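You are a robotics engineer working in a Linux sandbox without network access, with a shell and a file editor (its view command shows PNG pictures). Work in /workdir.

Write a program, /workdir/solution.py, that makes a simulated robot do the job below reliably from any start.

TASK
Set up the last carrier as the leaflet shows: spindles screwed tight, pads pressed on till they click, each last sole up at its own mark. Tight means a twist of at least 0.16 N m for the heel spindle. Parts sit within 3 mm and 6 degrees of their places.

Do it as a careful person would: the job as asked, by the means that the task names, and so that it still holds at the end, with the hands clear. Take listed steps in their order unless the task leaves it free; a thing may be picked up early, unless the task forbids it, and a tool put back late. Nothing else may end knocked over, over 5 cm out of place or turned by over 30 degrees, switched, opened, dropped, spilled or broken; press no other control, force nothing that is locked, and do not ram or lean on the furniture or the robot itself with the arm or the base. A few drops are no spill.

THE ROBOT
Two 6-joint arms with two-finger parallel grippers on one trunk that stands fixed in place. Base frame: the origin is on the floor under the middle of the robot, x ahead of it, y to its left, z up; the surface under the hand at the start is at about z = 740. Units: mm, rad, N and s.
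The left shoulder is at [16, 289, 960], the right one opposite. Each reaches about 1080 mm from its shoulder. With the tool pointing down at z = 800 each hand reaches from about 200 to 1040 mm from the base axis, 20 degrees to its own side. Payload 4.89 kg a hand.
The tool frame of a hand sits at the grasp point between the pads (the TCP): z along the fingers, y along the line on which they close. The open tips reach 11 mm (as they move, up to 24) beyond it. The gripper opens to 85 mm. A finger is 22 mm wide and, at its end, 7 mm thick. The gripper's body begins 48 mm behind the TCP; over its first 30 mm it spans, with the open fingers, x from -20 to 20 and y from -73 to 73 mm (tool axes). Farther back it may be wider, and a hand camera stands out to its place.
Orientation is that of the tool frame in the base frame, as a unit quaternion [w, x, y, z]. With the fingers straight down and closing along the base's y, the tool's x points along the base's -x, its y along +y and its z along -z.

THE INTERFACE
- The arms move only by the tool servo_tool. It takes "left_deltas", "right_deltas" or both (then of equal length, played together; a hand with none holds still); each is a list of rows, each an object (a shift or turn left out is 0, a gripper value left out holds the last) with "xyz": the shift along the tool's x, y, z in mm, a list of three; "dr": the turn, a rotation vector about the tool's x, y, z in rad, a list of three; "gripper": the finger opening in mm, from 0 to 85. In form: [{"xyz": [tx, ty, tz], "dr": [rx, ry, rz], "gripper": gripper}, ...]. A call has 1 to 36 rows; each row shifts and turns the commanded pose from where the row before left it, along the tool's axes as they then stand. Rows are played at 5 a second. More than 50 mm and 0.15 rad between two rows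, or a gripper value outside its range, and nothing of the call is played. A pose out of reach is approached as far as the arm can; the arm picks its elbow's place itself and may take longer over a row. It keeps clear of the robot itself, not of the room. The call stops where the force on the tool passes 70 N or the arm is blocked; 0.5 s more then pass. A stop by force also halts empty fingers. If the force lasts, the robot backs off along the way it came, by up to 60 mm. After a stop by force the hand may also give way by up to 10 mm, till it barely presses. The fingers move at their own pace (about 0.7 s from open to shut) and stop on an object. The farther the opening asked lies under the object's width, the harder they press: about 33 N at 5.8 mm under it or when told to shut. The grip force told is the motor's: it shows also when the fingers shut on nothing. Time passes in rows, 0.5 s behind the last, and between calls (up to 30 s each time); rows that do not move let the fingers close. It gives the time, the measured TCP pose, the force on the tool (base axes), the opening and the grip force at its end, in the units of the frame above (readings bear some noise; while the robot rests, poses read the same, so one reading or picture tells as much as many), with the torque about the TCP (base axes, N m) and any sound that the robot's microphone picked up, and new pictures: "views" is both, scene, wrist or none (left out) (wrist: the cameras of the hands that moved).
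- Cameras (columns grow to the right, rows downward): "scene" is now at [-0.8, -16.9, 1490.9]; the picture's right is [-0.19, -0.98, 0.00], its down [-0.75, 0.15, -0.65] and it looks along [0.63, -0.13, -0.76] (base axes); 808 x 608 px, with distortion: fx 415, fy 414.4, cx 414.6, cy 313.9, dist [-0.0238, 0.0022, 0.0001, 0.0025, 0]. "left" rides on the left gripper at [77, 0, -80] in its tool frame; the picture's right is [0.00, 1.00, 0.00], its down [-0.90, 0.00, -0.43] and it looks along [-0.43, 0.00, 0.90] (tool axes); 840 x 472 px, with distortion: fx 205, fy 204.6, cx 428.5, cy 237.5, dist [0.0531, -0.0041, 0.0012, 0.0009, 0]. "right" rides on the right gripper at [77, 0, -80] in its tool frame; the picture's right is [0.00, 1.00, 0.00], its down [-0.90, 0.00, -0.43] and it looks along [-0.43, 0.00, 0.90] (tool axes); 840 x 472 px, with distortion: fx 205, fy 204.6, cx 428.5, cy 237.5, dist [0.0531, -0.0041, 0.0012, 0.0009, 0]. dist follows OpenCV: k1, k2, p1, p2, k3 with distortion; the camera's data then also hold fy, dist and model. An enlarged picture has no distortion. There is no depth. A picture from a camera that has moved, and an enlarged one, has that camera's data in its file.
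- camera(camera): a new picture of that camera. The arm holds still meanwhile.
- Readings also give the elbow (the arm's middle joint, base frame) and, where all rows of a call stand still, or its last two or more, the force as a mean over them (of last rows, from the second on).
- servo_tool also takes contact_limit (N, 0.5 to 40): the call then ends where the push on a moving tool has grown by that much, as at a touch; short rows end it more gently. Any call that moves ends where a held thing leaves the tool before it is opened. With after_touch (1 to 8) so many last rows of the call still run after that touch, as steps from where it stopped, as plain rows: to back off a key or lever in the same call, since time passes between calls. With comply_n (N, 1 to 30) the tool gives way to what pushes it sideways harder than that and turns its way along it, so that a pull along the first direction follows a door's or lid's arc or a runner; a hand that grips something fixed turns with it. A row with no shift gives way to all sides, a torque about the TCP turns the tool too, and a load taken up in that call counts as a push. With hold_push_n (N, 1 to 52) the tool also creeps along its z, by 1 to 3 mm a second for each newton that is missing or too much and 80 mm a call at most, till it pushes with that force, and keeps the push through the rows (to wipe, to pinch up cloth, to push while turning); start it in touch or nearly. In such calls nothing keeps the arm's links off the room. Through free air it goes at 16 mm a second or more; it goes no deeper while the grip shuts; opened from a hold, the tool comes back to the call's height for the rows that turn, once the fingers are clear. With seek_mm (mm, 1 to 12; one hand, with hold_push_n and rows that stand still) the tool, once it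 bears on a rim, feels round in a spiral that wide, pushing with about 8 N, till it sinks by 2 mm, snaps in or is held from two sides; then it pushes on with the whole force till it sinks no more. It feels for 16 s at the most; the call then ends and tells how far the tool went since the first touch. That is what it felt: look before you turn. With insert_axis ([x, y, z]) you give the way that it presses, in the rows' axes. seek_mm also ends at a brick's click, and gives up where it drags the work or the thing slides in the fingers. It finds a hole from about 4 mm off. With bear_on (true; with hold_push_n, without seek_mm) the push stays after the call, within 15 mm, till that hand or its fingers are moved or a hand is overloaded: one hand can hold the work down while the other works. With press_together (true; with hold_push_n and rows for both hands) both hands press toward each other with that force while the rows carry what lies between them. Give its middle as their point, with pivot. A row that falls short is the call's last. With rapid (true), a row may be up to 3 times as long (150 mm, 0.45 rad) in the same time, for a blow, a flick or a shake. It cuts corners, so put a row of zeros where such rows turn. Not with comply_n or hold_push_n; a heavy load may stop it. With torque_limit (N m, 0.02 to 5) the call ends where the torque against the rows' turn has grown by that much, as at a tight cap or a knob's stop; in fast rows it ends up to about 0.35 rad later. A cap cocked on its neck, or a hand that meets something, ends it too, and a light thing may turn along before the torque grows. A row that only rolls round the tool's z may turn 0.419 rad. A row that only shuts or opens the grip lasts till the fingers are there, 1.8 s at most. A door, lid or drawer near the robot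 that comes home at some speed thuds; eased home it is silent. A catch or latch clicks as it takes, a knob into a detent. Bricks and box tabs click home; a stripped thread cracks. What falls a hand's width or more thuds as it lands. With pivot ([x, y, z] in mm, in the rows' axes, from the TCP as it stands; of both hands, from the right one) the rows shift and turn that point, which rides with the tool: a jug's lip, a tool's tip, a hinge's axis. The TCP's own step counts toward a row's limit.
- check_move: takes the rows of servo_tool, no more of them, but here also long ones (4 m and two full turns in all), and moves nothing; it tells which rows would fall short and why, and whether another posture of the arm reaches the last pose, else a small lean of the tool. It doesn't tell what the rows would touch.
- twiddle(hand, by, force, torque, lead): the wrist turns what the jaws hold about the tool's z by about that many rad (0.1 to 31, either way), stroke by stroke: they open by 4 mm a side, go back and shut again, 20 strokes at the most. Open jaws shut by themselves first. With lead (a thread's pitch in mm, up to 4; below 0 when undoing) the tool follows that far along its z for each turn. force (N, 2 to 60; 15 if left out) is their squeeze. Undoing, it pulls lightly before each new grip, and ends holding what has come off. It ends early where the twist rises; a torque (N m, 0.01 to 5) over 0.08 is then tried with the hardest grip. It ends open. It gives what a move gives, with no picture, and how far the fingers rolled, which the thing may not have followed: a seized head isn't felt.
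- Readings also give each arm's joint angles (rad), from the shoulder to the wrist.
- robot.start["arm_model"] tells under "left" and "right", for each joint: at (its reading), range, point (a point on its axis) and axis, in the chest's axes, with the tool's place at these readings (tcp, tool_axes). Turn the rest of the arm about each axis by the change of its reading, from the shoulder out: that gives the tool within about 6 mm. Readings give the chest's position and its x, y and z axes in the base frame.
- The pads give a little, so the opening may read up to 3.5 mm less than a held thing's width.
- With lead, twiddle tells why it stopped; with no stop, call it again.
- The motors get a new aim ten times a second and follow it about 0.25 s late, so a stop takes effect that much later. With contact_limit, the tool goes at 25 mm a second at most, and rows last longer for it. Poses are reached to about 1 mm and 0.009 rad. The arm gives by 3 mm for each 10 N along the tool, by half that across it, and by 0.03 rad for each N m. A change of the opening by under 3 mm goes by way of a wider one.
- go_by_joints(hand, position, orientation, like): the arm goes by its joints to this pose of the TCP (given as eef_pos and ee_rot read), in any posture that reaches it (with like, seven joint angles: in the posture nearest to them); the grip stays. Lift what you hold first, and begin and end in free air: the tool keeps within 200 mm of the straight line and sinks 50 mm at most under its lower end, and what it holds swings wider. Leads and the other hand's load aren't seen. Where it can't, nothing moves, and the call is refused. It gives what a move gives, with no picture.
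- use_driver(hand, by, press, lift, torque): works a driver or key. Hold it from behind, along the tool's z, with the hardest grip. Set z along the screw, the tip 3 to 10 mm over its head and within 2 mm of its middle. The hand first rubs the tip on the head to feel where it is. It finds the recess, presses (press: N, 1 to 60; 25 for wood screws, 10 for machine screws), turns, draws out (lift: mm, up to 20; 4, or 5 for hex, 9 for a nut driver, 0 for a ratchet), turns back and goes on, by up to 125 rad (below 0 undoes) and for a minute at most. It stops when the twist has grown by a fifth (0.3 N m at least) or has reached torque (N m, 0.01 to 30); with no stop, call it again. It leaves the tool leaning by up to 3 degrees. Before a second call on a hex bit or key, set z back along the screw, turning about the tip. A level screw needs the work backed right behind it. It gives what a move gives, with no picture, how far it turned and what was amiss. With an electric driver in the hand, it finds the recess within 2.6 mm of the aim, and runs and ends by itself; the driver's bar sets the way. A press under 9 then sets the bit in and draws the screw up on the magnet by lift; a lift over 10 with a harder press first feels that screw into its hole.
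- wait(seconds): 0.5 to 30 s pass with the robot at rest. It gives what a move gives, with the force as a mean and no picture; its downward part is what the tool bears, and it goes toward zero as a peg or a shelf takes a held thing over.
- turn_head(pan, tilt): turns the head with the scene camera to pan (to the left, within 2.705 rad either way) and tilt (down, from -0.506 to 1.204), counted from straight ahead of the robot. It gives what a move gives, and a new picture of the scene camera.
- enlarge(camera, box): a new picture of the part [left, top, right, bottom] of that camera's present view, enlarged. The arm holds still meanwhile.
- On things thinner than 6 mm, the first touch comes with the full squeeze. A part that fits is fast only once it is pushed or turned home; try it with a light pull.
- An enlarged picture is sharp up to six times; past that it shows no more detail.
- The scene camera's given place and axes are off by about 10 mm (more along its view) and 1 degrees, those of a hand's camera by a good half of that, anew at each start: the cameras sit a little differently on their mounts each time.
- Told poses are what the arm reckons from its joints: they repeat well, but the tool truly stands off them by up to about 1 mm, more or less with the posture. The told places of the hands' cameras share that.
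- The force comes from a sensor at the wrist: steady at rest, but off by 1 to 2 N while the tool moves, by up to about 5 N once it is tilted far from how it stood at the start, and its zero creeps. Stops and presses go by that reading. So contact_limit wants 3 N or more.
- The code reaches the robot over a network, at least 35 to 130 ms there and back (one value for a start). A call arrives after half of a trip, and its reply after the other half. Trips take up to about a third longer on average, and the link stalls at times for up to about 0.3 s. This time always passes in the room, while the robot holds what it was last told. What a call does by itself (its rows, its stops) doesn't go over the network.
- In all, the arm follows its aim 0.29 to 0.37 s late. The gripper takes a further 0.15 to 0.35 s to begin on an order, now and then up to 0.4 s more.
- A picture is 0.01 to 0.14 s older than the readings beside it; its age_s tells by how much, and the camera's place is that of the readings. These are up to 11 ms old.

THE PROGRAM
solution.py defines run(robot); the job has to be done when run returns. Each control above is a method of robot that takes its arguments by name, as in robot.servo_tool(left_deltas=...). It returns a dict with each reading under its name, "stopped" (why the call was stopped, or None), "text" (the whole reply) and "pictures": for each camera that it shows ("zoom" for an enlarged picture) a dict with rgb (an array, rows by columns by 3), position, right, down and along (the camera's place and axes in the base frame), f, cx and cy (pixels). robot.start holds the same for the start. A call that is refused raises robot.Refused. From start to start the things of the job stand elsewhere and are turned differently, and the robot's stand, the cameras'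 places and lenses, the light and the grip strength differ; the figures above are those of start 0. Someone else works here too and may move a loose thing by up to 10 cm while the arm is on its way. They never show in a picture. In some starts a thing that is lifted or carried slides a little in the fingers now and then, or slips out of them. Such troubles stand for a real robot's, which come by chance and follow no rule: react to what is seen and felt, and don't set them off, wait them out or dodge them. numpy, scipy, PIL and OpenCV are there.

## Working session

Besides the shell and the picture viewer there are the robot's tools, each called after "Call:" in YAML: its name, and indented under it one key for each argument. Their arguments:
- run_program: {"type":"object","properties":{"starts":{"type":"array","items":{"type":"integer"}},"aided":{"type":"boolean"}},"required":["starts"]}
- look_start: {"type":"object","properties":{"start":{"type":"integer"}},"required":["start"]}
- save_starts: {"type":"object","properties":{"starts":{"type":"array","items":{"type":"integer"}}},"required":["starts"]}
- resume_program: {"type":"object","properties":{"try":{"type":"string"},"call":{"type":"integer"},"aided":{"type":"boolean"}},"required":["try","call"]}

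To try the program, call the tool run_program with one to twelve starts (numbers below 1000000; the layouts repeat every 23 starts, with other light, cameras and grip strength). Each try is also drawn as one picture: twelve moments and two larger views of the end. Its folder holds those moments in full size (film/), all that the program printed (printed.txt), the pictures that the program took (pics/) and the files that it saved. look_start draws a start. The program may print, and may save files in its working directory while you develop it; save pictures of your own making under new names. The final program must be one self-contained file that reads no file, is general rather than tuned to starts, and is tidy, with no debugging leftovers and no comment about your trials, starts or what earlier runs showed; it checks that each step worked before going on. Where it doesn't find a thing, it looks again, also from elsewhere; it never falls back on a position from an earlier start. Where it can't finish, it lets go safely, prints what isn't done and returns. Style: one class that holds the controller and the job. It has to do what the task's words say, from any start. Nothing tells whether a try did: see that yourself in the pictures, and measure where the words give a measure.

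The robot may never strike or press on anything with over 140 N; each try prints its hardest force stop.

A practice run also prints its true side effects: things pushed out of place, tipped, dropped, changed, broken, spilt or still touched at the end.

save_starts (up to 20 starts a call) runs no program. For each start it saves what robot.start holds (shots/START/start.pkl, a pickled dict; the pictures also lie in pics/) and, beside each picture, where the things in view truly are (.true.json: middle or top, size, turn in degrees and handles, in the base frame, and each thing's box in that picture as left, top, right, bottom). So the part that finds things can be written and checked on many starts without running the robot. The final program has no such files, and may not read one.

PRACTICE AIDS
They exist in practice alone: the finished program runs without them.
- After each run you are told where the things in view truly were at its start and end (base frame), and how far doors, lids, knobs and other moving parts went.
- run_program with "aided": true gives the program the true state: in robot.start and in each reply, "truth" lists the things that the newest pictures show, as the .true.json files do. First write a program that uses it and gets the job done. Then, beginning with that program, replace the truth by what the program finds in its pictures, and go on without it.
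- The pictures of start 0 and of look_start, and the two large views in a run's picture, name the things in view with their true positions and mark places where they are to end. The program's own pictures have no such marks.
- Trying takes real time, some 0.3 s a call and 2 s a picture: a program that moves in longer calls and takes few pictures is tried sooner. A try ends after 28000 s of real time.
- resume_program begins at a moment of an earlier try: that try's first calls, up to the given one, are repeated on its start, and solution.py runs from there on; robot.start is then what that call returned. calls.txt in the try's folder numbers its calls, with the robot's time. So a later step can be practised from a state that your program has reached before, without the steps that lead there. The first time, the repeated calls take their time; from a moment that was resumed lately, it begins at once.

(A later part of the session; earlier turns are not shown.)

```bash
cd /workdir && sed -n 1,300p src/p5_parts.py
```

```text
    # ---------------------------------------------------------------- picking and setting small parts

    def crowding(self, hand, poses, opening, points, least=1.5):
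        """A cost for little room around the hand at these poses; infinite where it or the arm would touch."""
        room = self.clearance(poses, hand_boxes(opening), points)
        if room < least or self.arm_room(hand, poses[:1], points) < least - 1.5:
            return np.inf
        return 0.04 * max(0, 9 - room) + max(0, 1.5 - room)

    def holds(self, hand, part):
        """The ways to grip a small part where it is, as (cost, tool pose), the best first."""
        height, ahead = part.pinch
        pinch, axis = apply(part.pose, height * UP), part.pose[:3, 0 if part.kind == 'tag' else 2]
        points, options = self.obstacles(part), []
        for lean, yaw in itertools.product(LEANS, heading(axis) + AROUND):
            T = downward(pinch, yaw, lean) @ pose(p=-ahead * UP)
            askew = abs(T[:3, 1] @ axis)
            if askew > 0.14:
                continue
            floor = min(self.headroom(T, hand_boxes(width)) for width in (part.width, part.opening))
            corner = np.array([11 * np.clip(lean / 0.4, -1, 1), 0, finger_reach(part.width) - ahead])
            share = max(0, 2.5 - floor) / -(T[2, :3] @ corner)
            T = T @ pose(p=-share * corner)
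            cost = abs(lean) + 2 * askew + self.strain(hand, T, shifted(T, (part.stub[1] + 25) * UP))
            if share < 0.75 and cost < np.inf:
                cost += self.crowding(hand, [shifted(T, rise * UP) for rise in (0, 20, 40, 60)], part.opening, points)
                options.append((cost, T))
        return sorted((option for option in options if option[0] < np.inf), key=lambda option: option[0])

    def setting(self, hand, part, in_hand, seat):
        """The best (cost, pose of the part) for setting a part that is held like this on its seat.

        A grip that is only planned has to leave more reach and room to spare than one that is made.
        """
        points, best = self.obstacles(part), (np.inf, None)
        lift, margin, least = (8, 0., -1.5) if self.load[hand] is part else (20, 0.04, 1.5)
        opening = SOLE_OPENING if part.kind == 'last' else part.opening
        for spin in [0.] if part.kind in ('tag', 'last') else AROUND:
            goal = seat @ pose(rot(spin * UP))
            T = goal @ inv(in_hand)
            if tilt(T) > 1.1 or self.headroom(T, hand_boxes(part.width)) < 0.5:
                continue
            cost = tilt(T) + self.strain(hand, T, shifted(T, (part.depth + lift) * UP), margin=margin)
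            if cost < best[0]:
                cost += self.crowding(hand, [shifted(T, rise * UP) for rise in (0, 20, 40)], opening, points, least)
            if cost < best[0] and part.kind == 'spindle':
                cost += 0.3 * max(0, 5.4 - self.stroke(hand, shifted(T, part.depth * UP), seat, points))
            if cost < best[0]:
                best = cost, goal
        return best

    def plan(self, part, seat):
        """The (cost, hand, tool pose) of the best grip with which the part gets to its seat."""
        best = (np.inf, None, None)
        for hand in HANDS:
            tried = set()
            for cost, T in self.holds(hand, part):
                cost, in_hand = cost + 0.2 * self.parked(hand), inv(T) @ part.pose
                angle = round(20 * np.arctan2(in_hand[0, 2], -in_hand[2, 2]))
                if angle not in tried and cost < best[0]:
                    tried.add(angle)
                    best = cheapest([best, (cost + self.setting(hand, part, in_hand, seat)[0], hand, T)])
        return best

    def plan_turn(self, part, seat):
        """A way to lay a fallen or overturned part on its side so that it can be brought to its seat."""
        points, options = self.obstacles(part), []
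        spots = grid((-390, -165), (390, 75), 30).reshape(-1, 3)
        spots = spots[np.abs(outside(apply(inv(self.plate), spots), -PLATE_HALF, PLATE_HALF)) > 40]
        room = KDTree(points[points[:, 2] > 1, :2]).query(spots[:, :2])[0].clip(0, 90)
        spots = spots[np.argsort(np.linalg.norm(spots, axis=1) / 20 - room)[:5]]
        spots[:, 2] = self.floor(spots) + part.width / 2
        for hand in HANDS:
            grips = [(cost, T, inv(T) @ part.pose) for cost, T in self.holds(hand, part)]
            for cost, T, in_hand in [grip for grip in grips if abs(grip[2][0, 2]) > 0.6][:2]:
                lean = -np.arctan(in_hand[2, 2] / in_hand[0, 2])
                for spot, yaw in itertools.product(spots, AROUND[::2]):
                    B = downward(spot, yaw, lean) @ pose(p=-apply(in_hand, part.pinch[0] * UP))
                    if self.headroom(B, hand_boxes(part.width)) > 1:
                        options.append((cost + self.strain(hand, B, shifted(B, 50 * UP)), hand, T, B, B @ in_hand))
        for cost, hand, T, B, place in sorted(options, key=lambda option: option[0]):
            if (cost < np.inf and self.crowding(hand, [B, shifted(B, 30 * UP)], part.opening, points) < np.inf
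                    and self.plan(moved(part, place), seat)[0] < np.inf):
                return Record(part=part, giver=hand, grip=T, place=B)
        return None

    def hover(self, hand, T, rise, grip=None):
        """Takes the hand over the pose T, with the other arm out of the way."""
        self.park(OTHER[hand])
        over = self.raised(hand, T, T[2, 3] + rise)
        if over is None:
            raise RuntimeError(f'the {hand} arm cannot get over its goal')
        self.travel(hand, over, grip)

    def carry(self, hand, T):
        """Takes a last over the pose T, so high that it passes over the rest even if it swings in the fingers."""
        if np.linalg.norm((self.tcp(hand) - T)[:2, 3]) > 60:
            self.hover(hand, self.tcp(hand), CARRY_HEIGHT - self.tcp(hand)[2, 3])
            self.hover(hand, T, CARRY_HEIGHT - T[2, 3])

    def view_of(self, hand, part):
        return self.look(hand, apply(part.pose, part.middle), 2.2 * np.ptp(part.rings, axis=(0, 1)).max() + 80)

    def approach(self, hand, part, T):
        """Looks at a part from over the grip T and gives the grip as corrected; None if the part lies otherwise."""
        before, views = part.pose, []
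        rise = max(75 if part.kind == 'last' else 60, 120 - T[2, 3])
        for aside in (70, 0) if fallen(part) or part.kind == 'tag' else (0,):
            self.hover(hand, shifted(T, aside * T[:3, 1]), rise, part.opening)
            views.append(self.view_of(hand, part))
        if self.settle(part, views) < (0.55 if part.kind == 'last' else 0.45) or not self.has_colour(part, views[-1]):
            part.pose = before
            self.search(part)
            return None
        shift = apply(part.pose, part.middle) - apply(before, part.middle)
        if np.linalg.norm(shift) > 10 or part.pose[:3, 2] @ before[:3, 2] < 0.98:
            return None
        T = shifted(T, shift) if part.kind == 'pad' or fallen(part) else part.pose @ inv(before) @ T
        self.move(hand, shifted(T, 55 * UP), shifted(T, 48 * UP), step=15)
        return T

    def pick(self, hand, part, T):
        """Grips a part with the tool at about T and lifts it; tells whether it did."""
        T = self.approach(hand, part, T)
        if T is None:
            return False
        if self.feel(hand, T, 7):
            self.rise(hand, 60)
            self.search(part)
            return False
        self.move(hand, T)
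        part.in_hand = inv(self.tcp(hand)) @ part.pose
        if self.take(hand, part):
            return True
        self.fingers(hand, part.opening)
        self.rise(hand, 60)
        return False

    def take(self, hand, part):
        """Shuts the fingers on the part and lifts it out; tells whether it came along."""
        if not self.gripping(part, self.fingers(hand, max(0, part.width - 12))):
            return False
        part.source = part.pose
        self.load[hand] = part
        if part.kind != 'last':
            middle = apply(part.in_hand, part.pinch[0] * UP)
            axis = part.in_hand[:3, 1 if part.kind == 'tag' else 2]
            square = np.cross(axis, EY) * np.sign(axis[1]) if part.kind == 'tag' else axis[1] * np.cross(EY, axis)
            part.in_hand = pose(rot(square), middle * [1, 0, 1]) @ pose(p=-middle) @ part.in_hand
        self.rise(hand, 50 if part.kind == 'last' else part.stub[1] + 25, step=8)
        return True

    @staticmethod
    def gripping(part, opening):
        low, high = (47, 74) if part.kind == 'last' else (max(part.width - 4, 2), part.width + 3)
        return low < opening < high

    def sight_load(self, hand, views, slack, slides=((0, 0),), reach=4., way=None):
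        """The best (quality, pose in the tool) of the held part, fitted from these slides (along the way, turn)."""
        part, tool = self.load[hand], self.tcp(hand)
        forward = unit(np.cross(tool[:3, 1], UP if way is None else -way))
        axes = pose(np.array([forward, tool[:3, 1], np.cross(forward, tool[:3, 1])]).T, apply(tool, 12 * UP))
        fits = []
        for drop, turn in slides:
            part.pose = axes @ twist([0, 0, -drop, 0, turn, 0]) @ inv(axes) @ tool @ part.in_hand
            fits.append((self.fit(part, views, slack, reach, axes), inv(tool) @ part.pose))
        return max(fits, key=lambda fit: fit[0])

    def require_hold(self, hand):
        if not self.gripping(self.load[hand], self.opening(hand)):
            raise RuntimeError(f'the {self.load[hand].kind} slipped out of the fingers')

    def note_slide(self, hand, drop):
        part, tool = self.load[hand], self.tcp(hand)
        part.in_hand = inv(tool) @ shifted(tool @ part.in_hand, -drop * UP)

    def check_hold(self, hand, view):
        """Makes sure that the hand still holds its part, and allows for a slide; tells whether it slid."""
        part, slack = self.load[hand], [0.3, 1, 2, 0.002, 0.01, 0.002]
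        self.require_hold(hand)
        if part.kind in ('tag', 'last'):
            return part.kind == 'last' and self.check_last(hand, view)
        quality, _ = self.sight_load(hand, [view], slack, reach=3.)
        if quality > 0.8:
            return False
        better, in_hand = self.sight_load(hand, [view], slack, [(drop, 0) for drop in range(0, 46, 4)])
        if max(quality, better) < 0.35 and part.kind != 'pad':
            raise RuntimeError(f'the {part.kind} is not seen in the hand')
        drop = (self.tcp(hand) @ (part.in_hand - in_hand))[2, 3]
        if better < max(0.55, quality + 0.12) or drop < 4:
            return False
        self.note_slide(hand, drop)
        return True

    def relocate(self, target, view):
        """Fits a hole or a part on the plate to the view; once the plate has been checked, it may stay unseen."""
        expected = target.pose
        if self.fit(target, [view], UPRIGHT, 4) < 0.4:
            target.pose = expected
            if not self.plate_checked:
                raise RuntimeError(f'the {target.kind} is not seen in its place')

    def line_up(self, hand, target, seat):
        """Brings the held part just over its seat on the target; gives the tool's pose with the part seated."""
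        part = self.load[hand]
        for _ in range(4):
            cost, goal = self.setting(hand, part, part.in_hand, target.pose @ seat)
            if cost == np.inf:
                raise RuntimeError(f'the {part.kind} {AWKWARD}')
            T = goal @ inv(part.in_hand)
            if part.kind == 'last':
                self.carry(hand, T)
            back = -50 * np.clip(0.4 + T[2, 0], 0, 1) * level(heading(T[:3, 0])) * (part.kind != 'last')
            hovers = [shifted(T, (part.depth + rise) * UP + share * back)
                      for rise in (40, 20) for share in (1, 0.5, 0)]
            self.travel(hand, max(hovers, key=lambda hover: self.reachable(hand, hover)))
            view = self.look(hand, (goal[:3, 3] + 2 * apply(self.tcp(hand), 5 * UP)) / 3,
                             500 if part.kind == 'last' else 250)
            if self.check_hold(hand, view):
                continue
            expected = target.pose
            if target.kind in ('hole', 'post'):
                self.relocate(target, view)
            T = shifted(T, (target.pose - expected)[:3, 3])
            self.move(hand, shifted(T, (self.tcp(hand) - T)[2, 3] * UP), step=20)
            if not self.feel(hand, shifted(T, (part.depth + 7) * UP), 6):
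                return T
            self.note_slide(hand, (self.tcp(hand) - T)[2, 3] - part.depth - 1)
            self.rise(hand, 30)
        raise RuntimeError(f'the {part.kind} does not stay put in the fingers')

    @staticmethod
    def likeliest(T, misses):
        """The pose near T at which an opening most likely is, given the places where it was missed."""
        spots = grid((-6, -6), (6, 6), 0.25).reshape(-1, 3)
        odds = np.exp(-np.linalg.norm(spots, axis=1) / 1.3)
        for miss in misses:
            odds *= 1 - 0.95 * np.exp(-(np.linalg.norm((T[:3, 3] + spots - miss)[:, :2], axis=1) / 1.1) ** 3)
        return shifted(T, spots[odds.argmax()])

    def seek(self, hand, force, width):
        down = (-UP @ self.tcp(hand)[:3, :3]).tolist()
        self.servo(hand, [STILL] * 3, hold_push_n=force, seek_mm=width, insert_axis=down)

    def insert(self, hand, T, enough):
        """Lowers the held part till it is in by enough mm, feeling round where it stands on the rim."""
        part, misses, self.sounds = self.load[hand], [], ''

        def entered():
            return part.depth - (self.tcp(hand) - T)[2, 3]

        while len(misses) < 30:
            spot = self.likeliest(T, misses)
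            over = shifted(spot, (part.depth - entered() + 4 if misses else part.depth + 4) * UP)
            self.move(hand, shifted(self.tcp(hand), (over - self.tcp(hand))[2, 3] * UP), over, step=4)
            self.feel(hand, shifted(spot, -3 * UP), part.push, step=part.push / 4)
            if 3 < entered() < enough:
                self.press(hand, T, part.push + 6)
            elif entered() < enough and part.kind != 'pad' and len(misses) % 8 == 0:
                self.seek(hand, 10, 6)
            self.require_hold(hand)
            if entered() > enough or self.clicked():
                return
            misses.append(self.tcp(hand)[:3, 3])
        raise RuntimeError(f'the {part.kind} does not go in')

    def drop_in(self, hand, target, seat):
        """Sets the held part into the target's opening; a touch on the rim first tells how low it hangs."""
        part = self.load[hand]
        T = self.line_up(hand, target, shifted(seat, part.rim * EY))
        if not self.feel(hand, shifted(T, (part.depth - 12) * UP), 4, step=1.5):
            raise RuntimeError(f'the {part.kind} does not meet the rim')
        lift = (self.tcp(hand) - T)[2, 3] - part.depth
        T = shifted(T, lift * UP - part.rim * target.pose[:3, 1])
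        if part.kind == 'tag':
            self.slot_in(hand, T)
        else:
            self.insert(hand, T, part.depth - 4)
        return self.let_go(hand, target.pose @ seat)

    def slot_in(self, hand, T):
        """Sets the held tag in corner first, slides that corner to the slot's end and stands the tag up."""
        tag = self.load[hand]
        along, across = (T @ tag.in_hand)[:3, :2].T
        options = []
        for end in (1, -1):
            corner = apply(T @ tag.in_hand, [end * tag.section[0], 0, -tag.depth])
            tipped = shifted(turned(T, end * 0.16 * across, corner), tag.depth * UP - 3 * end * along)
            options.append((tilt(tipped) + self.strain(hand, tipped), end, tipped, apply(inv(T), corner)))
        _, end, tipped, corner = cheapest(options)
        for tries in range(25):
            spot = shifted(tipped, 0.7 * np.sqrt(tries) * np.sin(2.4 * tries) * across)
            self.move(hand, shifted(self.tcp(hand), 2.5 * UP), shifted(spot, 2.5 * UP), step=4, turn=0.05)
            self.feel(hand, shifted(spot, -3.5 * UP), tag.push, step=1)
            self.require_hold(hand)
            if (tipped - self.tcp(hand))[2, 3] > 2:
                break
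        else:
            raise RuntimeError('the tag does not find its slot')
```

```bash
cd /workdir && sed -n 300,562p src/p5_parts.py; cat src/p7_job.py src/p9_end.py
```

```text
            raise RuntimeError('the tag does not find its slot')
        self.feel(hand, shifted(self.tcp(hand), 7 * end * along), 3.5, step=0.7)
        here = shifted(self.tcp(hand), 0.3 * end * along)
        edge = apply(here, corner) + (tipped - here)[2, 3] * UP
        self.feel(hand, turned(here, -end * 0.16 * across, edge), 6, step=1, turn=0.02)
        for force in (6, 10):
            self.press(hand, T, force)
            if (self.tcp(hand) - T)[2, 3] < 2.5:
                return
        raise RuntimeError('the tag does not go in')

    def press(self, hand, T, force):
        """Pushes straight down, to a little under the height of T at the most."""
        self.feel(hand, shifted(self.tcp(hand), ((T - self.tcp(hand))[2, 3] - force / 3 - 2) * UP), force, step=2)

    def let_go(self, hand, T, placed=True):
        """Opens the fingers on a part that is now at T, and gives the part."""
        part, self.load[hand] = self.load[hand], None
        vars(part).update(pose=T, seat=T, placed=placed, hand=hand, grip=self.tcp(hand))
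        self.fingers(hand, SOLE_OPENING if placed and part.kind == 'last' else part.opening)
        return part

    def lay_down(self, hand, place):
        """Lays what the hand holds on the bench and lets go of it."""
        T, large = place @ inv(self.load[hand].in_hand), self.load[hand].kind == 'last'
        if large:
            self.carry(hand, T)
        self.hover(hand, T, 130 if large else 50)
        self.require_hold(hand)
        if not self.feel(hand, shifted(T, 35 * UP), 5):
            self.feel(hand, shifted(T, -12 * UP), 5, step=3)
        if large and (self.tcp(hand) - T)[2, 3] > 15:
            self.fingers(hand, self.opening(hand) - 3)
            self.feel(hand, T, 20, step=3)
        self.let_go(hand, place, placed=False)
        if large and abs(T[2, 1]) > 0.6:
            self.move(hand, self.tcp(hand) @ pose(p=-65 * UP), step=6)
        self.rise(hand, 60)

    def seen_at(self, part, T, view):
        """Whether the view shows a part that was set near T; its pose then is the one seen."""
        last = part.kind == 'last'
        anchor = apply(T, part.thimble if last else np.zeros(3))
        slack = [2, 2, 3, 0.03, 0.02, 0.15] if last else [2, 2, 0.05, 0.001, 0.001, 0.01]
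        fits = []
        for rise, pitch in ((0, 0), (12, 0.08), (25, 0.13)) if last else ((0, 0),):
            part.pose = shifted(turned(T, -pitch * self.plate[:3, 0], anchor), rise * UP)
            quality = self.fit(part, [view], slack, 12 if last else 3, pose(p=anchor + rise * UP))
            if np.linalg.norm((apply(part.pose @ inv(T), anchor) - anchor)[:2]) < (8 if last else 3):
                fits.append((quality, part.pose))
            if fits and fits[-1][0] > 0.85:
                break
        quality, seen = max(fits, key=lambda fit: fit[0], default=(0, T))
        found = quality > (0.55 if last else 0.45)
        part.pose = seen if found else T
        return found

    def confirm(self, part):
        """Backs away from a part that was set, and looks whether it sits on its seat."""
        hand = part.hand
        self.rise(hand, max(0, part.grip[2, 3] + 65 - self.tcp(hand)[2, 3]))
        if not self.seen_at(part, part.seat, self.view_of(hand, part)):
            raise RuntimeError(f'the {part.kind} is not seen on its seat')

    def fetch(self, kind, seat):
        """Gets a free part of that kind into a hand that can set it on the seat, a stray one first."""
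        for _ in range(8):
            for hand, part in self.load.items():
                if part is not None:
                    return hand, part
            free = [part for part in self.resting() if part.kind == kind and not part.placed]
            cost, hand, T, part = cheapest((cost + 3 * (part.source is None), hand, T, part)
                                           for part in free for cost, hand, T in [self.plan(part, seat)])
            if cost < np.inf:
                self.pick(hand, part, T)
                continue
            way = next(filter(None, (self.plan_turn(part, seat) for part in free)), None)
            if way is None:
                break
            if self.pick(way.giver, way.part, way.grip):
                self.lay_down(way.giver, way.place @ way.part.in_hand)
        raise RuntimeError(f'no {kind} can be brought there')

    # ---------------------------------------------------------------- spindles

    def stroke(self, hand, T, seat, points):
        """How far the tool can go clockwise round the seat's axis from T."""
        boxes = hand_boxes(KINDS['spindle'].opening)
        for angle in np.arange(0, 6.1, 0.15):
            ahead = turned(T, -(angle + 0.15) * UP, seat[:3, 3])
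            if not self.reachable(hand, ahead, margin=0.04) or self.clearance([ahead], boxes, points) < 3:
                return angle
        return angle

    def turning_rows(self, hand, seat, angle, feed):
        """Rows that take the tool clockwise round the seat's axis and down by feed mm a turn."""
        T = self.tcp(hand)
        upright = T[2, 2] < -0.9995
        count = int(np.ceil(abs(angle) / (0.41 if upright else 0.14)))
        step = angle / count
        if upright:
            return [{'dr': [0, 0, step], 'xyz': [0, 0, feed * step / 2 / np.pi]}] * count
        screw = pose(rot(-step * UP), -feed * step / 2 / np.pi * UP)
        return self.rows((T, seat @ screw @ inv(seat) @ T), 50, 0.15) * count

    def engage(self, hand, T):
        """Starts the held spindle's thread, which shows in that it then resists a light pull."""
        part = self.load[hand]
        points, misses = self.obstacles(), []
        while len(misses) < 12:
            spot = self.likeliest(T, misses)
            self.move(hand, shifted(spot, (part.depth + 4) * UP), step=4)
            free = self.force(hand)[2]
            if not self.feel(hand, shifted(spot, 4 * UP), 4, step=1.5):
                raise RuntimeError('the spindle does not meet the plate')
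            seat = pose(p=apply(self.tcp(hand) @ part.in_hand, [0, 0, 0]) * [1, 1, 0])
            angle = self.stroke(hand, self.tcp(hand), seat, points)
            press = {'xyz': (-1.2 * UP @ self.tcp(hand)[:3, :3]).tolist()}
            self.servo(hand, [press] + self.turning_rows(hand, seat, angle, 0.8 * PITCH))
            low = self.tcp(hand)
            self.servo(hand, [{'xyz': (1.2 * UP @ low[:3, :3]).tolist()}] * 3)
            if self.force(hand)[2] < free - 3:
                self.servo(hand, [{'xyz': (-2.4 * UP @ low[:3, :3]).tolist()}, STILL])
                return
            misses += [spot[:3, 3]] * 2
            self.move(hand, shifted(low, 6 * UP))
            self.servo(hand, self.turning_rows(hand, seat, -angle, 0) + [STILL])
        raise RuntimeError('the thread does not catch')

    def screw_home(self, spindle):
        """Runs a started spindle down, stroke by stroke, and tightens it."""
        hand, seat, points, (height, ahead) = spindle.hand, spindle.seat, self.obstacles(spindle), spindle.pinch
        options = []
        for lean, yaw in itertools.product(LEANS[:7], AROUND):
            T = downward(seat[:3, 3] + (spindle.pose[2, 3] + height) * UP, yaw, lean) @ pose(p=-ahead * UP)
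            if self.reachable(hand, T, shifted(T, 10 * UP), margin=0.04) and cheapest(options)[0] > -5.5:
                options.append((abs(lean) - self.stroke(hand, T, seat, points), T))
        cost, start = cheapest(options)[:2]
        if cost > -1:
            raise RuntimeError('no room to turn the spindle')
        angle = self.stroke(hand, start, seat, points)
        if max(tilt(start), tilt(self.tcp(hand))) > 0.03:
            self.rise(hand, 25)
            self.travel(hand, shifted(start, 10 * UP))
        else:
            self.wind_back(hand, seat, start)
        self.move(hand, start, step=5)
        for _ in range(int(55 / angle) + 1):
            if not self.gripping(spindle, self.fingers(hand, spindle.width - 3.5) - 1.5):
                raise RuntimeError('the spindle is not between the fingers')
            tight = self.servo(hand, self.turning_rows(hand, seat, angle, PITCH), torque_limit=0.1)['stopped']
            sunk = min(self.wound(hand, start) / (2 * np.pi) * PITCH, spindle.pose[2, 3] + 0.5)
            start, spindle.pose = shifted(start, -sunk * UP), shifted(spindle.pose, -sunk * UP)
            self.fingers(hand, spindle.width + 9)
            self.wind_back(hand, seat, start)
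            self.move(hand, start, step=5)
            if spindle.pose[2, 3] < (5 if tight else 0) and self.tighten(hand, spindle, seat):
                return self.confirm(spindle)
        raise RuntimeError('the spindle does not get tight')

    def wound(self, hand, start):
        """How far the tool has gone round clockwise from the start."""
        return (heading(start[:3, 1]) - heading(self.tcp(hand)[:3, 1]) + 0.08) % (2 * np.pi) - 0.08

    def wind_back(self, hand, seat, start):
        if self.wound(hand, start) > 0.05:
            self.servo(hand, self.turning_rows(hand, seat, -self.wound(hand, start), 0))

    def tighten(self, hand, part, seat):
        """Twists with the hardest grip, step by step; tells whether the twist came up."""
        zero = np.mean([self.servo(hand, [STILL])[hand + '_moment'][2] for _ in range(3)])
        start = self.tcp(hand)
        self.fingers(hand, part.width - 12)
        twists = [0.]
        while len(twists) < 22 and np.mean(twists[-2:]) < 0.27:
            rows = self.turning_rows(hand, seat, 0.02 if max(twists) > 0.1 else 0.04, PITCH)
            twists.append(self.servo(hand, rows + [STILL])[hand + '_moment'][2] - zero)
            if len(twists) > 8 and max(twists) < 0.1:
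                break
        self.fingers(hand, part.width + 9)
        if np.mean(sorted(twists)[-3:]) > 0.21 or np.mean(twists[-2:]) >= 0.27:
            return True
        self.move(hand, start)
        return False

    def set_spindle(self, column):
        hole = new_part('hole', self.plate @ pose(p=[column, SPINDLE_ROW, 0]))
        hand, spindle = self.fetch('spindle', hole.pose)
        self.engage(hand, self.line_up(hand, hole, np.eye(4)))
        held = self.tcp(hand) @ spindle.in_hand
        self.let_go(hand, pose(p=(hole.pose + held)[:3, 3] * [0.5, 0.5, 0]))
        spindle.pose = shifted(spindle.seat, (spindle.depth - 1) * UP)
        return spindle

    # ---------------------------------------------------------------- posts, pads and the tag

    def set_post(self, column):
        hole = new_part('hole', self.plate @ pose(p=[column, POST_ROW, 0]))
        hand, _ = self.fetch('post', hole.pose)
        return self.drop_in(hand, hole, np.eye(4))

    def placed_at(self, kind, x, y):
        for part in self.parts:
            if part.kind == kind and part.placed and np.linalg.norm((inv(self.plate) @ part.pose)[:2, 3] - [x, y]) < 20:
                return part
        raise RuntimeError(f'its {kind} is missing')

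    def set_pad(self, column):
        post = self.placed_at('post', column, POST_ROW)
        shoulder = pose(p=post.profile[1][1] * UP)
        hand, _ = self.fetch('pad', post.pose @ shoulder)
        T = self.line_up(hand, post, shoulder)
        self.insert(hand, T, 3)
        if not self.clicked():
            self.press(hand, T, 16)
        return self.let_go(hand, post.pose @ shoulder)

    def click_home(self, pad):
        """Presses on a pad that has not clicked yet."""
        top = apply(pad.seat, pad.profile[-1][1] * UP)
        if not self.clicked() and not self.press_on(pad.hand, top, (22, 35), lambda _: self.clicked()):
            raise RuntimeError('the pad did not click')
        self.confirm(pad)

    def clicked(self):
        return 'click' in self.sounds or 'snap' in self.sounds

    def press_on(self, hand, point, forces, done):
        """Presses on a point with the tips of the shut fingers, harder each time, till done(tips' height)."""
        T = self.tcp(hand)
        tips = apply(T, corners(hand_boxes(0)[[0, 4]]))
        lowest = tips[tips[:, 2] < tips[:, 2].min() + 1.5].mean(0)
        T = shifted(T, point - lowest)
        self.rise(hand, max(0, T[2, 3] + 40 - self.tcp(hand)[2, 3]))
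        self.move(hand, shifted(T, (self.tcp(hand) - T)[2, 3] * UP), grip=0)
        for force in forces:
            self.feel(hand, shifted(T, -20 * UP), force, step=2)
            if done((self.tcp(hand) - T)[2, 3]):
                break
        else:
            force = None
        self.rise(hand, 20)
        self.fingers(hand, 60)
        return force is not None

    def set_tag(self):
        slot = new_part('slot', self.plate @ pose(p=SLOT))
        hand, _ = self.fetch('tag', shifted(slot.pose, SLOT_TOP * UP))
        return self.drop_in(hand, slot, pose(p=SLOT_TOP * UP))

    def check_tag(self, tag):
        """Looks at the tag's face to see whether it stands upright on the bottom of the slot."""
        self.rise(tag.hand, max(0, tag.grip[2, 3] + 65 - self.tcp(tag.hand)[2, 3]))
        turn = heading(tag.seat[:3, 1]) + 0.4 * np.sin(2 * len(self.troubles))
        view = self.view_from_above(apply(tag.seat, tag.middle), 190, 200, turn, 130)
        twins = [moved(tag, tag.seat @ pose(rot(lean * EY), 15 * abs(lean) * UP)) for lean in (0, 0.3, -0.3)]
        cost, seen = cheapest((-self.fit(twin, [view], [2, 1, 2, 0.03, 0.1, 0.01], 4, tag.seat), twin.pose)
                              for twin in twins)
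        if -cost < 0.55:
            raise RuntimeError('the tag is not seen in the slot')
        if abs(rotvec(inv(tag.seat) @ seen)[1]) > 0.08 or (seen - tag.seat)[2, 3] > 3:
            tag.pose, tag.placed = seen, False
            raise RuntimeError('the tag does not sit right')

    # ---------------------------------------------------------------- the job

    def put_back(self, into_rack=True):
        """Sets down what a hand holds where it was taken from; a last that is sole up, where there is room."""
        for hand, part in [(hand, part) for hand, part in self.load.items() if part]:
            if part.kind == 'last' and hand != part.way.giver:
                grips = [(0, hand, inv(part.in_hand))]
                ways = self.landings(part, grips, 10) or self.landings(part, grips, 0, (0.6, 0.3, 0))
                if not ways:
                    raise RuntimeError('there is no room to lay the last down')
                self.lay_down(hand, ways[0].place)
                part.lost = True
            elif into_rack and part.stub[1] and part.source[2, 2] > 0.99:
                self.drop_in(hand, Record(kind='rack', pose=part.source), np.eye(4)).placed = False
                self.rise(hand, 60)
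            else:
                self.lay_down(hand, part.source)

    def free_hands(self):
        """Notes what has slipped out of the fingers, and draws the hands back from the work and each other."""
        for hand in sorted(HANDS, key=lambda hand: self.load[hand] is not None):
            part, T = self.load[hand], self.tcp(hand)
            if part is not None and not self.gripping(part, self.fingers(hand, part.width - 12)):
                part.pose, part.lost, self.load[hand] = T @ part.in_hand, True, None
            if self.load[hand] is None and not self.parked(hand):
                self.fingers(hand, self.opening(hand) + 16)
            if T[2, 3] < 170 or self.load[hand] is None and self.load[OTHER[hand]] and not self.parked(hand):
                away = UP if T[2, 3] < 170 else -T[:3, 2]
                self.servo(hand, self.rows((T, shifted(T, 80 * away)), 5, 1), contact_limit=15)

    def take_stock(self, part):
        """Sorts things out after a trouble; tells whether the part, if one was set, is still in its place."""
        self.free_hands()
        if any(self.load.values()) and len(self.troubles) % 3 and AWKWARD not in self.troubles[-1]:
            return False
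        self.put_back()
        self.follow_plate()
        if part is not None and part.placed:
            view = self.view_from_above(apply(part.pose, part.middle), 260, 400, len(self.troubles))
            part.lost = not self.seen_at(part, part.pose, view)
        for stray in self.parts:
            if stray.lost:
                self.search(stray)
        if part is not None and part.placed:
            self.hover(part.hand, part.grip, 60, 60)
        return part is not None and part.placed

    def attempt(self, bring, finish):
        """Brings a part to its seat and finishes it there, taking stock and going on after a trouble."""
        self.troubles, self.plate_checked, part = [], False, None
        while True:
            try:
                if not (self.troubles and self.take_stock(part)):
                    part = bring()
                return finish(part)
            except self.mishaps as trouble:
                self.troubles.append(str(trouble))
                if len(self.troubles) == 10 or self.troubles[-5:].count(str(trouble)) == 5:
                    raise

    def steps(self):
        """The leaflet's steps as (name, bring, finish)."""
        rows = (('heel spindle', self.set_spindle, self.screw_home), ('toe post', self.set_post, self.confirm),
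                ('toe pad', self.set_pad, self.click_home))
        return ([(f'{name} {number}', partial(bring, column), finish)
                 for name, bring, finish in rows for number, column in enumerate(COLUMNS, 1)]
                + [('lot tag', self.set_tag, self.check_tag)]
                + [(f'last {number}', self.set_last, self.seat_last) for number in range(1, 5)]
                + [(f'check at mark {number}', partial(self.revisit, column), self.seat_last)
                   for number, column in enumerate(COLUMNS, 1)])

    def prepare(self):
        self.find_plate()
        self.survey(self.calibrate('left') + self.calibrate('right'))

    def withdraw(self):
        """Puts down what the hands still hold, and takes them away from the bench."""
        chores = [self.free_hands, self.put_back, partial(self.put_back, into_rack=False)]
        for chore in chores + [partial(self.park, hand) for hand in HANDS]:
            try:
                chore()
            except self.mishaps as trouble:
                print(f'While withdrawing: {trouble}.')

    def work(self):
        steps = self.steps()
        try:
            self.prepare()
            while steps:
                self.attempt(*steps[0][1:])
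                steps.pop(0)
            print('The carrier is set up.')
        except self.mishaps as trouble:
            print(f'Stopped because {trouble}. Not done: {", ".join(step[0] for step in steps)}.')
        self.withdraw()


def run(robot):
    LastCarrierJob(robot).work()
```

```bash
cd /workdir && cat src/p4_survey.py; sed -n 325,345p src/p0_head.py; sed -n 1,16p src/p1_motion.py; cat dev/d5.py; cat lg; cat build.sh
```

```text
    # ---------------------------------------------------------------- finding the parts

    def view_from_above(self, point, distance, span, turn=0., aside=0.):
        """Takes a free hand's camera over the point, or so far aside; turn is that of the picture's long side."""
        points, boxes = self.obstacles(), hand_boxes(85)
        for sight in np.outer([distance, distance + 80, distance + 160], [0, -0.33, 0.94]):
            options = []
            for hand, lean, yaw, side in itertools.product(HANDS, LEANS[::2] + LEANS[3::4], AROUND[::2], {aside, -aside}):
                T = downward([0, 0, 0], yaw, lean)
                T = shifted(T, point + side * level(turn) - apply(T @ self.mount[hand], sight))
                if self.load[hand] is None and self.headroom(T, boxes) > 120:
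                    cost = abs(lean) + 0.4 * abs(np.cos(yaw - turn)) + 0.15 * self.parked(hand) + self.strain(hand, T)
                    options.append((cost, hand, T))
            for cost, hand, T in sorted(options, key=lambda option: option[0]):
                if cost < np.inf and min(self.clearance([T], boxes, points), self.arm_room(hand, [T], points)) > 20:
                    self.park(OTHER[hand])
                    self.travel(hand, T, grip=85)
                    return self.look(hand, point, span)
        raise RuntimeError('no camera gets over that place')

    def bench_views(self):
        """Views that cover the bench, then further ones from other places."""
        for spots, turn in ((((-345, -10), (-330, -130), (-110, -140), (110, -140), (330, -130), (345, -10)), 0),
                            (((-380, 20), (-300, -150), (0, -60), (300, -150), (380, 20)), 0.8),
                            (((-420, -80), (-170, 40), (0, -180), (170, 40), (420, -80)), -0.8),
                            (((-380, 150), (-120, 120), (120, 120), (380, 150)), 0)):
            yield [self.view_from_above(np.array([x, y, 0.]), 390, 660, turn) for x, y in spots]

    def grounded(self, part, view):
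        """The part's pose, moved along the line of sight till it rests on the plate, the mat or the table."""
        middle = apply(part.pose, part.middle)
        ray = middle - view.pose[:3, 3]
        floor = self.floor(middle) if outside(middle, *MAT_EDGES) > 12 else max(self.floor(middle), MAT)
        height = middle[2] - skin(part, part.pose)[:, 2].min()
        if part.kind == 'last' and abs(part.pose[2, 2] - np.cos(LYING_ROLL)) < 0.06:
            height = LYING_HEIGHT
        return shifted(part.pose, ray / ray[2] * (floor + height - middle[2]))

    def settle(self, part, views, reach=4.):
        """Fits a part that rests on the bench, starting from its present pose."""
        if part.kind == 'last':
            return self.settle_last(part, views, 4 * reach)
        if fallen(part):
            part.pose = self.grounded(part, views[-1])
            free = [5, 0.1, 0.1] if len(views) > 1 else [0.05, 0.001, 0.001]
            return self.fit(part, views, [5, 5, *free, 0.15], reach)
        if part.kind != 'pad':
            return self.fit(part, views, [5, 5, 0.05, 0.001, 0.001, 0.1 if part.kind == 'tag' else 0.001], reach)
        before = np.cross(UP, part.pose[:3, 2]) * np.sign(part.pose[2, 2])
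        leans = [before] * int(np.linalg.norm(before) > 0.2) + [np.zeros(3)]
        part.pose = pose(p=apply(part.pose, part.middle) - part.middle)
        spot, best = apply(self.grounded(part, views[-1]), part.middle), None
        for lean in leans + [0.5 * level(angle) for angle in AROUND[::4]]:
            leaning = lean.any()
            part.pose = pose(rot(lean), spot - 3 * leaning * UP) @ pose(p=-part.middle)
            slack = [5, 5, 0.3, 0.15, 0.15, 0.001] if leaning else [5, 5, 0.05, 0.001, 0.001, 0.001]
            quality = self.fit(part, views, slack, reach) - 0.06 * (leaning and lean is not before)
            if best is None or quality > best[0]:
                best = quality, part.pose
            if best[0] > 0.9:
                break
        part.pose = best[1]
        if self.shows_hole(part, views[-1]):
            part.pose = part.pose @ pose(rot(np.pi * EX), 2 * part.middle)
            self.fit(part, views, [2, 2, 0.05, 0.001, 0.001, 0.001], 2)
        return best[0]

    def settle_last(self, last, views, reach):
        """Fits a last on the bench; one that has been handled may have come to rest at any slant."""
        last.pose = self.grounded(last, views[-1])
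        quality = self.fit(last, views, [15, 15, 0.3, 0.01, 0.01, 0.2], reach)
        if last.source is None or quality > 0.85:
            return quality
        twin = moved(last, last.pose)
        for share in (1, 0.6, 0.3):
            better = self.fit(twin, views, [15, 15, 6, 0.2, 0.2, 0.2], share * reach)
        if better > quality + 0.08:
            last.pose, quality = twin.pose, better
        return quality

    @staticmethod
    def shows_hole(pad, view):
        """Whether the upper face of the pad has the hole in it that belongs underneath."""
        rings = lathe([(2.5, pad.profile[-1][1]), (9, pad.profile[-1][1])])
        inner, outer = sample(view.rgb[..., 0], project(view, apply(pad.pose, rings[[0, -1]])))
        return np.percentile(inner, 40) < 0.7 * np.percentile(outer, 30)

    def explained(self, part, view):
        """Whether something known covers the middle of this part in the view."""
        middle = apply(part.pose, part.middle)
        near = 7.5 * view.f / np.linalg.norm(middle - view.pose[:3, 3])
        known = self.resting(part) + ([] if part.colour else [new_part('slot', self.plate @ pose(p=SLOT))])
        return any(np.linalg.norm(project(view, apply(other.pose, other.edges.at)) - project(view, middle),
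                                  axis=1).min() < near for other in known)

    def rests(self, part, anyhow):
        """The ways in which a part stands at the start and, with anyhow, those in which it may have fallen."""
        if part.kind == 'last':
            yield [rolled(part, (0, 0), yaw, side * LYING_ROLL) for yaw in AROUND for side in (1, -1)]
            for roll in (0, np.pi, 0.85, -0.85, 2.4, -2.4) if anyhow else ():
                yield [rolled(part, (0, 0), yaw, roll) for yaw in AROUND]
            return
        turns = AROUND[:12] - np.pi / 2 if part.kind == 'tag' else [0.]
        yield [pose(rot(yaw * UP), part.stored * UP) for yaw in turns]
        if anyhow:
            yield [pose(rot(yaw * UP) @ rot(np.pi / 2 * EX), (MAT + part.width / 2) * UP) for yaw in AROUND]

    def sightings(self, model, view, anyhow):
        """Likely (quality, part, view) of parts like the model that the view shows and that are not yet known."""
        for rests in self.rests(model, anyhow):
            tried = []
            for T in self.scan(model, view, rests, 8. if model.kind == 'last' else 2.):
                part, middle = moved(model, T), apply(T, model.middle)
                if middle[1] > LEAFLET[1] and abs(middle[0]) < LEAFLET[0] + 40:
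                    continue
                most = 4 if anyhow and model.kind == 'last' else 12
                if len(tried) < most and all(np.linalg.norm(middle - other) > part.middle[2] + 8 for other in tried):
                    tried.append(middle)
                    if not self.explained(part, view):
                        yield self.settle(part, [view]), part, view

    def borne_out(self, part, view):
        """Whether a close view from another side agrees with the view that the part was sighted in."""
        middle, size = apply(part.pose, part.middle), np.ptp(part.rings, axis=(0, 1)).max()
        self.visited.append(middle)
        along = part.pose[:3, 2] if fallen(part) else middle - view.pose[:3, 3]
        close = self.view_from_above(middle, 210 + size / 2, 2.2 * size + 80, heading(along) + np.pi / 2, 110)
        self.settle(part, [view, close])
        middle = apply(part.pose, part.middle)
        return (self.fit(part, [close], RIGID, 2) > 0.55 and self.has_colour(part, close)
                and middle[2] > self.floor(middle) + 0.15 * part.width)

    def discover(self, views, anyhow=False):
        """Finds lost parts in the views, the clearest first; tells whether none is left."""
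        for kind, colour in (('last', 'yellow'), ('last', 'blue'), ('pad', 'red'), ('tag', 'orange'),
                             ('spindle', 'yellow'), ('post', None)):
            lost = [part for part in self.parts if part.lost and (part.kind, part.colour) == (kind, colour)]
            seen = [sighting for view in views if lost for sighting in self.sightings(lost[0], view, anyhow)]
            most = len(self.visited) + len(lost) + 3
            for quality, part, view in sorted(seen, key=lambda sighting: -sighting[0]):
                if not lost or quality < 0.5 or not self.has_colour(part, view) or self.explained(part, view):
                    continue
                middle = apply(part.pose, part.middle)
                sure = quality > (0.7 if colour else 0.85) and not fallen(part) and self.floor(middle) < 0
                visits = sum(np.linalg.norm(middle - spot) < 10 for spot in self.visited)
                if sure or visits < 2 and len(self.visited) < most and self.borne_out(part, view):
                    vars(lost.pop(0)).update(pose=part.pose, lost=False)
        return not any(part.lost for part in self.parts)

    def read_feet(self, views):
        """Reads which last is for which foot and which mark names which; tells whether all was legible."""
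        lasts = [part for part in self.parts if part.kind == 'last']
        flank = grid((-60, 0), (-15, 48), 0.5)[..., [0, 2, 1]]
        letters = [self.ink(views, apply(last.pose, flank + 18 * np.sign(last.pose[2, 1]) * EY)) for last in lasts]
        marks = []
        for x in COLUMNS:
            label = grid((x - 22, MARK_ROW - 11), (x + 22, MARK_ROW + 11), 2)
            colours = np.concatenate([sample(view.rgb, project(view, label)) for view in views])
            marks.append(Record(colour=max(LAST_SCALE, key=lambda colour: tint(colours, colour).sum()), column=x,
                                ink=self.ink(views, grid((x + 1, MARK_ROW - 12), (x + 23, MARK_ROW + 12), 0.5))))
        if None in letters + [mark.ink for mark in marks]:
            return False
        for last, letter in zip(lasts, letters):
            last.ink = letter
        for colour, things in itertools.product(LAST_SCALE, (lasts, marks)):
            pair = sorted((thing for thing in things if thing.colour == colour), key=lambda thing: thing.ink)
            if len(pair) != 2:
                return False
            pair[0].foot, pair[1].foot = 'LR'
        for last in lasts:
            vars(last).update(vars(new_part('last', last.pose, last.colour, last.foot)))
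            self.settle(last, views, 1.5)
            last.column = next(mark.column for mark in marks if (mark.colour, mark.foot) == (last.colour, last.foot))
        return True

    def survey(self, views):
        """Finds all parts, and notes the racks that they stand in."""
        for fresh in self.bench_views():
            views = views + fresh
            if self.discover(fresh) and self.read_feet(views):
                break
        else:
            raise RuntimeError('not all parts and marks were made out')
        for kind in ('spindle', 'post'):
            feet = [part.pose[:3, 3] * [1, 1, 0] for part in self.parts if part.kind == kind]
            a, b = max(itertools.combinations(feet, 2), key=lambda ends: np.linalg.norm(ends[1] - ends[0]))
            rack = block(np.linalg.norm(b - a) / 2 + 20, 18, MAT, RACK_TOP)
            self.fixtures.append(apply(pose(rot(heading(b - a) * UP), (a + b) / 2), rack))
        self.fixtures += [apply(part.pose, block(28, 12, MAT - HOLDER_TOP, 0))
                          for part in self.parts if part.kind == 'tag']

    def review(self, view):
        """Takes those loose parts for lost that the view should show and does not."""
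        for part in self.resting():
            twin_lost = any(other.lost and (other.kind, other.colour) == ('last', part.colour) for other in self.parts)
            if (not part.placed and not twin_lost and self.in_sight(view, skin(part, part.pose)).mean() > 0.9
                    and not self.explained(part, view) and self.settle(moved(part, part.pose), [view]) < 0.35):
                part.lost = True

    def search(self, part):
        """Looks for a part that is no longer where it was, near that place first."""
        part.lost, part.placed, self.visited = True, False, []
        spot = np.r_[np.clip(part.pose[:2, 3], BENCH[0] + 100, BENCH[1] - 100), 0]
        near = ([self.view_from_above(spot, 330, 600, turn, 90)] for turn in (0, 1.2))
        for views in itertools.chain(near, self.bench_views()):
            self.review(views[0])
            if self.discover(views, anyhow=True):
                return
        if part.lost:
            raise RuntimeError(f'a {part.kind} was not found again')

    def follow_plate(self):
        """Looks whether the plate still lies where it did, and shifts all that is on it if not."""
        view = self.view_from_above(self.plate[:3, 3], 420, 760)
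        plate, slack = new_part('plate', self.plate), [8, 8, 0.01, 0.001, 0.001, 0.05]
        quality = self.fit(plate, [view], slack, 8)
        if quality < 0.5:
            turns = [self.plate @ pose(rot(turn * UP)) for turn in np.linspace(-0.4, 0.4, 17)]
            others = [moved(plate, T) for T in self.scan(plate, view, turns, 6.)[:6]]
            better, other = cheapest((-self.fit(other, [view], slack, 10), other) for other in others)[:2]
            plate = other if -better > max(0.65, quality + 0.25) else moved(plate, self.plate)
        shift, self.plate_checked = plate.pose @ inv(self.plate), True
        if np.linalg.norm(apply(plate.pose, HOLES) - apply(self.plate, HOLES), axis=1).max() > 3:
            self.plate = plate.pose
            for part in self.parts:
                if part.placed:
                    part.pose, part.seat, part.grip = shift @ part.pose, shift @ part.seat, shift @ part.grip


class LastCarrierJob:
    """The controller of both arms and the job."""

    def __init__(self, robot):
        self.robot = robot
        self.state = dict(robot.start)
        self.lenses = dict(robot.start['pictures'])
        self.frame = {name: pose(p=PLATE_LEVEL * UP) for name in self.lenses}
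        self.mount = {hand: inv(self.frame[hand] @ self.tcp(hand)) @ self.told_pose(self.lenses[hand])
                      for hand in HANDS}
        self.mount_error = {name: np.eye(4) for name in self.lenses}
        self.gains = {name: np.ones(3, np.float32) for name in self.lenses}
        self.load = {hand: None for hand in HANDS}
        self.plate = None
        self.parts = [new_part(kind, np.eye(4)) for kind in ('pad', 'spindle', 'post') * 4 + ('tag',)]
        self.parts += [new_part('last', np.eye(4), colour, 'R') for colour in LAST_SCALE for _ in 'LR']
class Full(Dev):
    done = 0
    def call(self, control, **kw):
        if Dev.count > 1700: raise KeyboardInterrupt
        return super().call(control, **kw)
    def prepare(self):
        super().prepare(); self.save('0')
    def attempt(self, bring, finish):
        def guard(f):
            def g(*a):
                try: return f(*a)
                except Exception as e:
                    print(f'[step {self.done + 1} call {Dev.count}: {str(e)[:110]}]'); self.log('TROUBLE', traceback.format_exc()); raise
            return g
        self.take_stock = guard(partial(Dev.take_stock, self))
        try: super().attempt(guard(bring), guard(finish))
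        finally: del self.take_stock
        self.done += 1; self.save(str(self.done))
    def search(self, part):
        self.log('SEARCH', part.kind, part.pose[:3, 3]); super().search(part); self.log('FOUND', part.pose[:3, 3], part.pose[:3, 2])
    def save(self, name):
        d = {k: v for k, v in vars(self).items() if k not in ('robot', 'state', 'mishaps', 'troubles', 'take_stock', 'last_view')}
        pickle.dump((Dev.count, d), open(f'state_{name}.pkl', 'wb')); self.log('SAVED', name, 'at call', Dev.count)
    def withdraw(self):
        try:
            if not any(self.load.values()):
                for x in (-104, 104): self.view_from_above(np.array([x, 0, 60.]), 300, 420)
        except Exception as e: print('final views', e)
        super().withdraw()
def run(robot):
    j = Full(robot); t = time.time()
    try: j.work()
    except KeyboardInterrupt: print('budget')
    print('clock', round(j.state['clock']), 'wall', round(time.time() - t))
#!/usr/bin/env python3
import sys,re
run,a,b=sys.argv[1],int(sys.argv[2]),int(sys.argv[3]); pat=sys.argv[4] if len(sys.argv)>4 else ''; mom=len(sys.argv)>5
n=0
for l in open(f'/workdir/runs/{run}/log.txt'):
    m=re.match(r'\s*[\d.]+ (\d+) ',l)
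    if m: n=int(m.group(1))
    if not a<=n<=b or not re.match(r'\s*[\d.]+ ',l): continue
    if pat.startswith('!'):
        if re.search(pat[1:],l): continue
    elif pat and not re.search(pat,l): continue
    l=re.sub(r'^\s*[\d.]+ ','',l.rstrip()); l=re.sub(r'\w+/(\w+/\w+) ',r'\1 ',l)
    l=re.sub(r'stopped in row (\d+) \(\w+ hand\): the force on the tool changed by as much as was asked.*?(?=heard|the \w+ tool went|$)',r'TOUCH\1 ',l)
    l=re.sub(r", 'insert_axis': \[.*?\]",'',l); l=l.replace("'contact_limit': ",'')
    if not mom: l=re.sub(r' M \[.*?\]','',l)
    l=re.sub(r'(-?\d+\.\d\d+)(?=[^\]]*\] F)',lambda m:f'{float(m.group(1)):.1f}',l)
    l=re.sub(r'-0\.(?=[ \]])','0',l); l=re.sub(r'(\d)\.(?=[ \]])',r'\1',l); l=re.sub(r' +',' ',l).replace('[ ','[').replace(' ]',']')
    print(l[:260])
#!/bin/bash
cd /workdir; cat src/p*.py > job.py
if [ -n "$1" ]; then cat job.py dev/wrap.py "$@" > solution.py; else cp job.py solution.py; fi
python3 -m py_compile solution.py && wc -l solution.py
```

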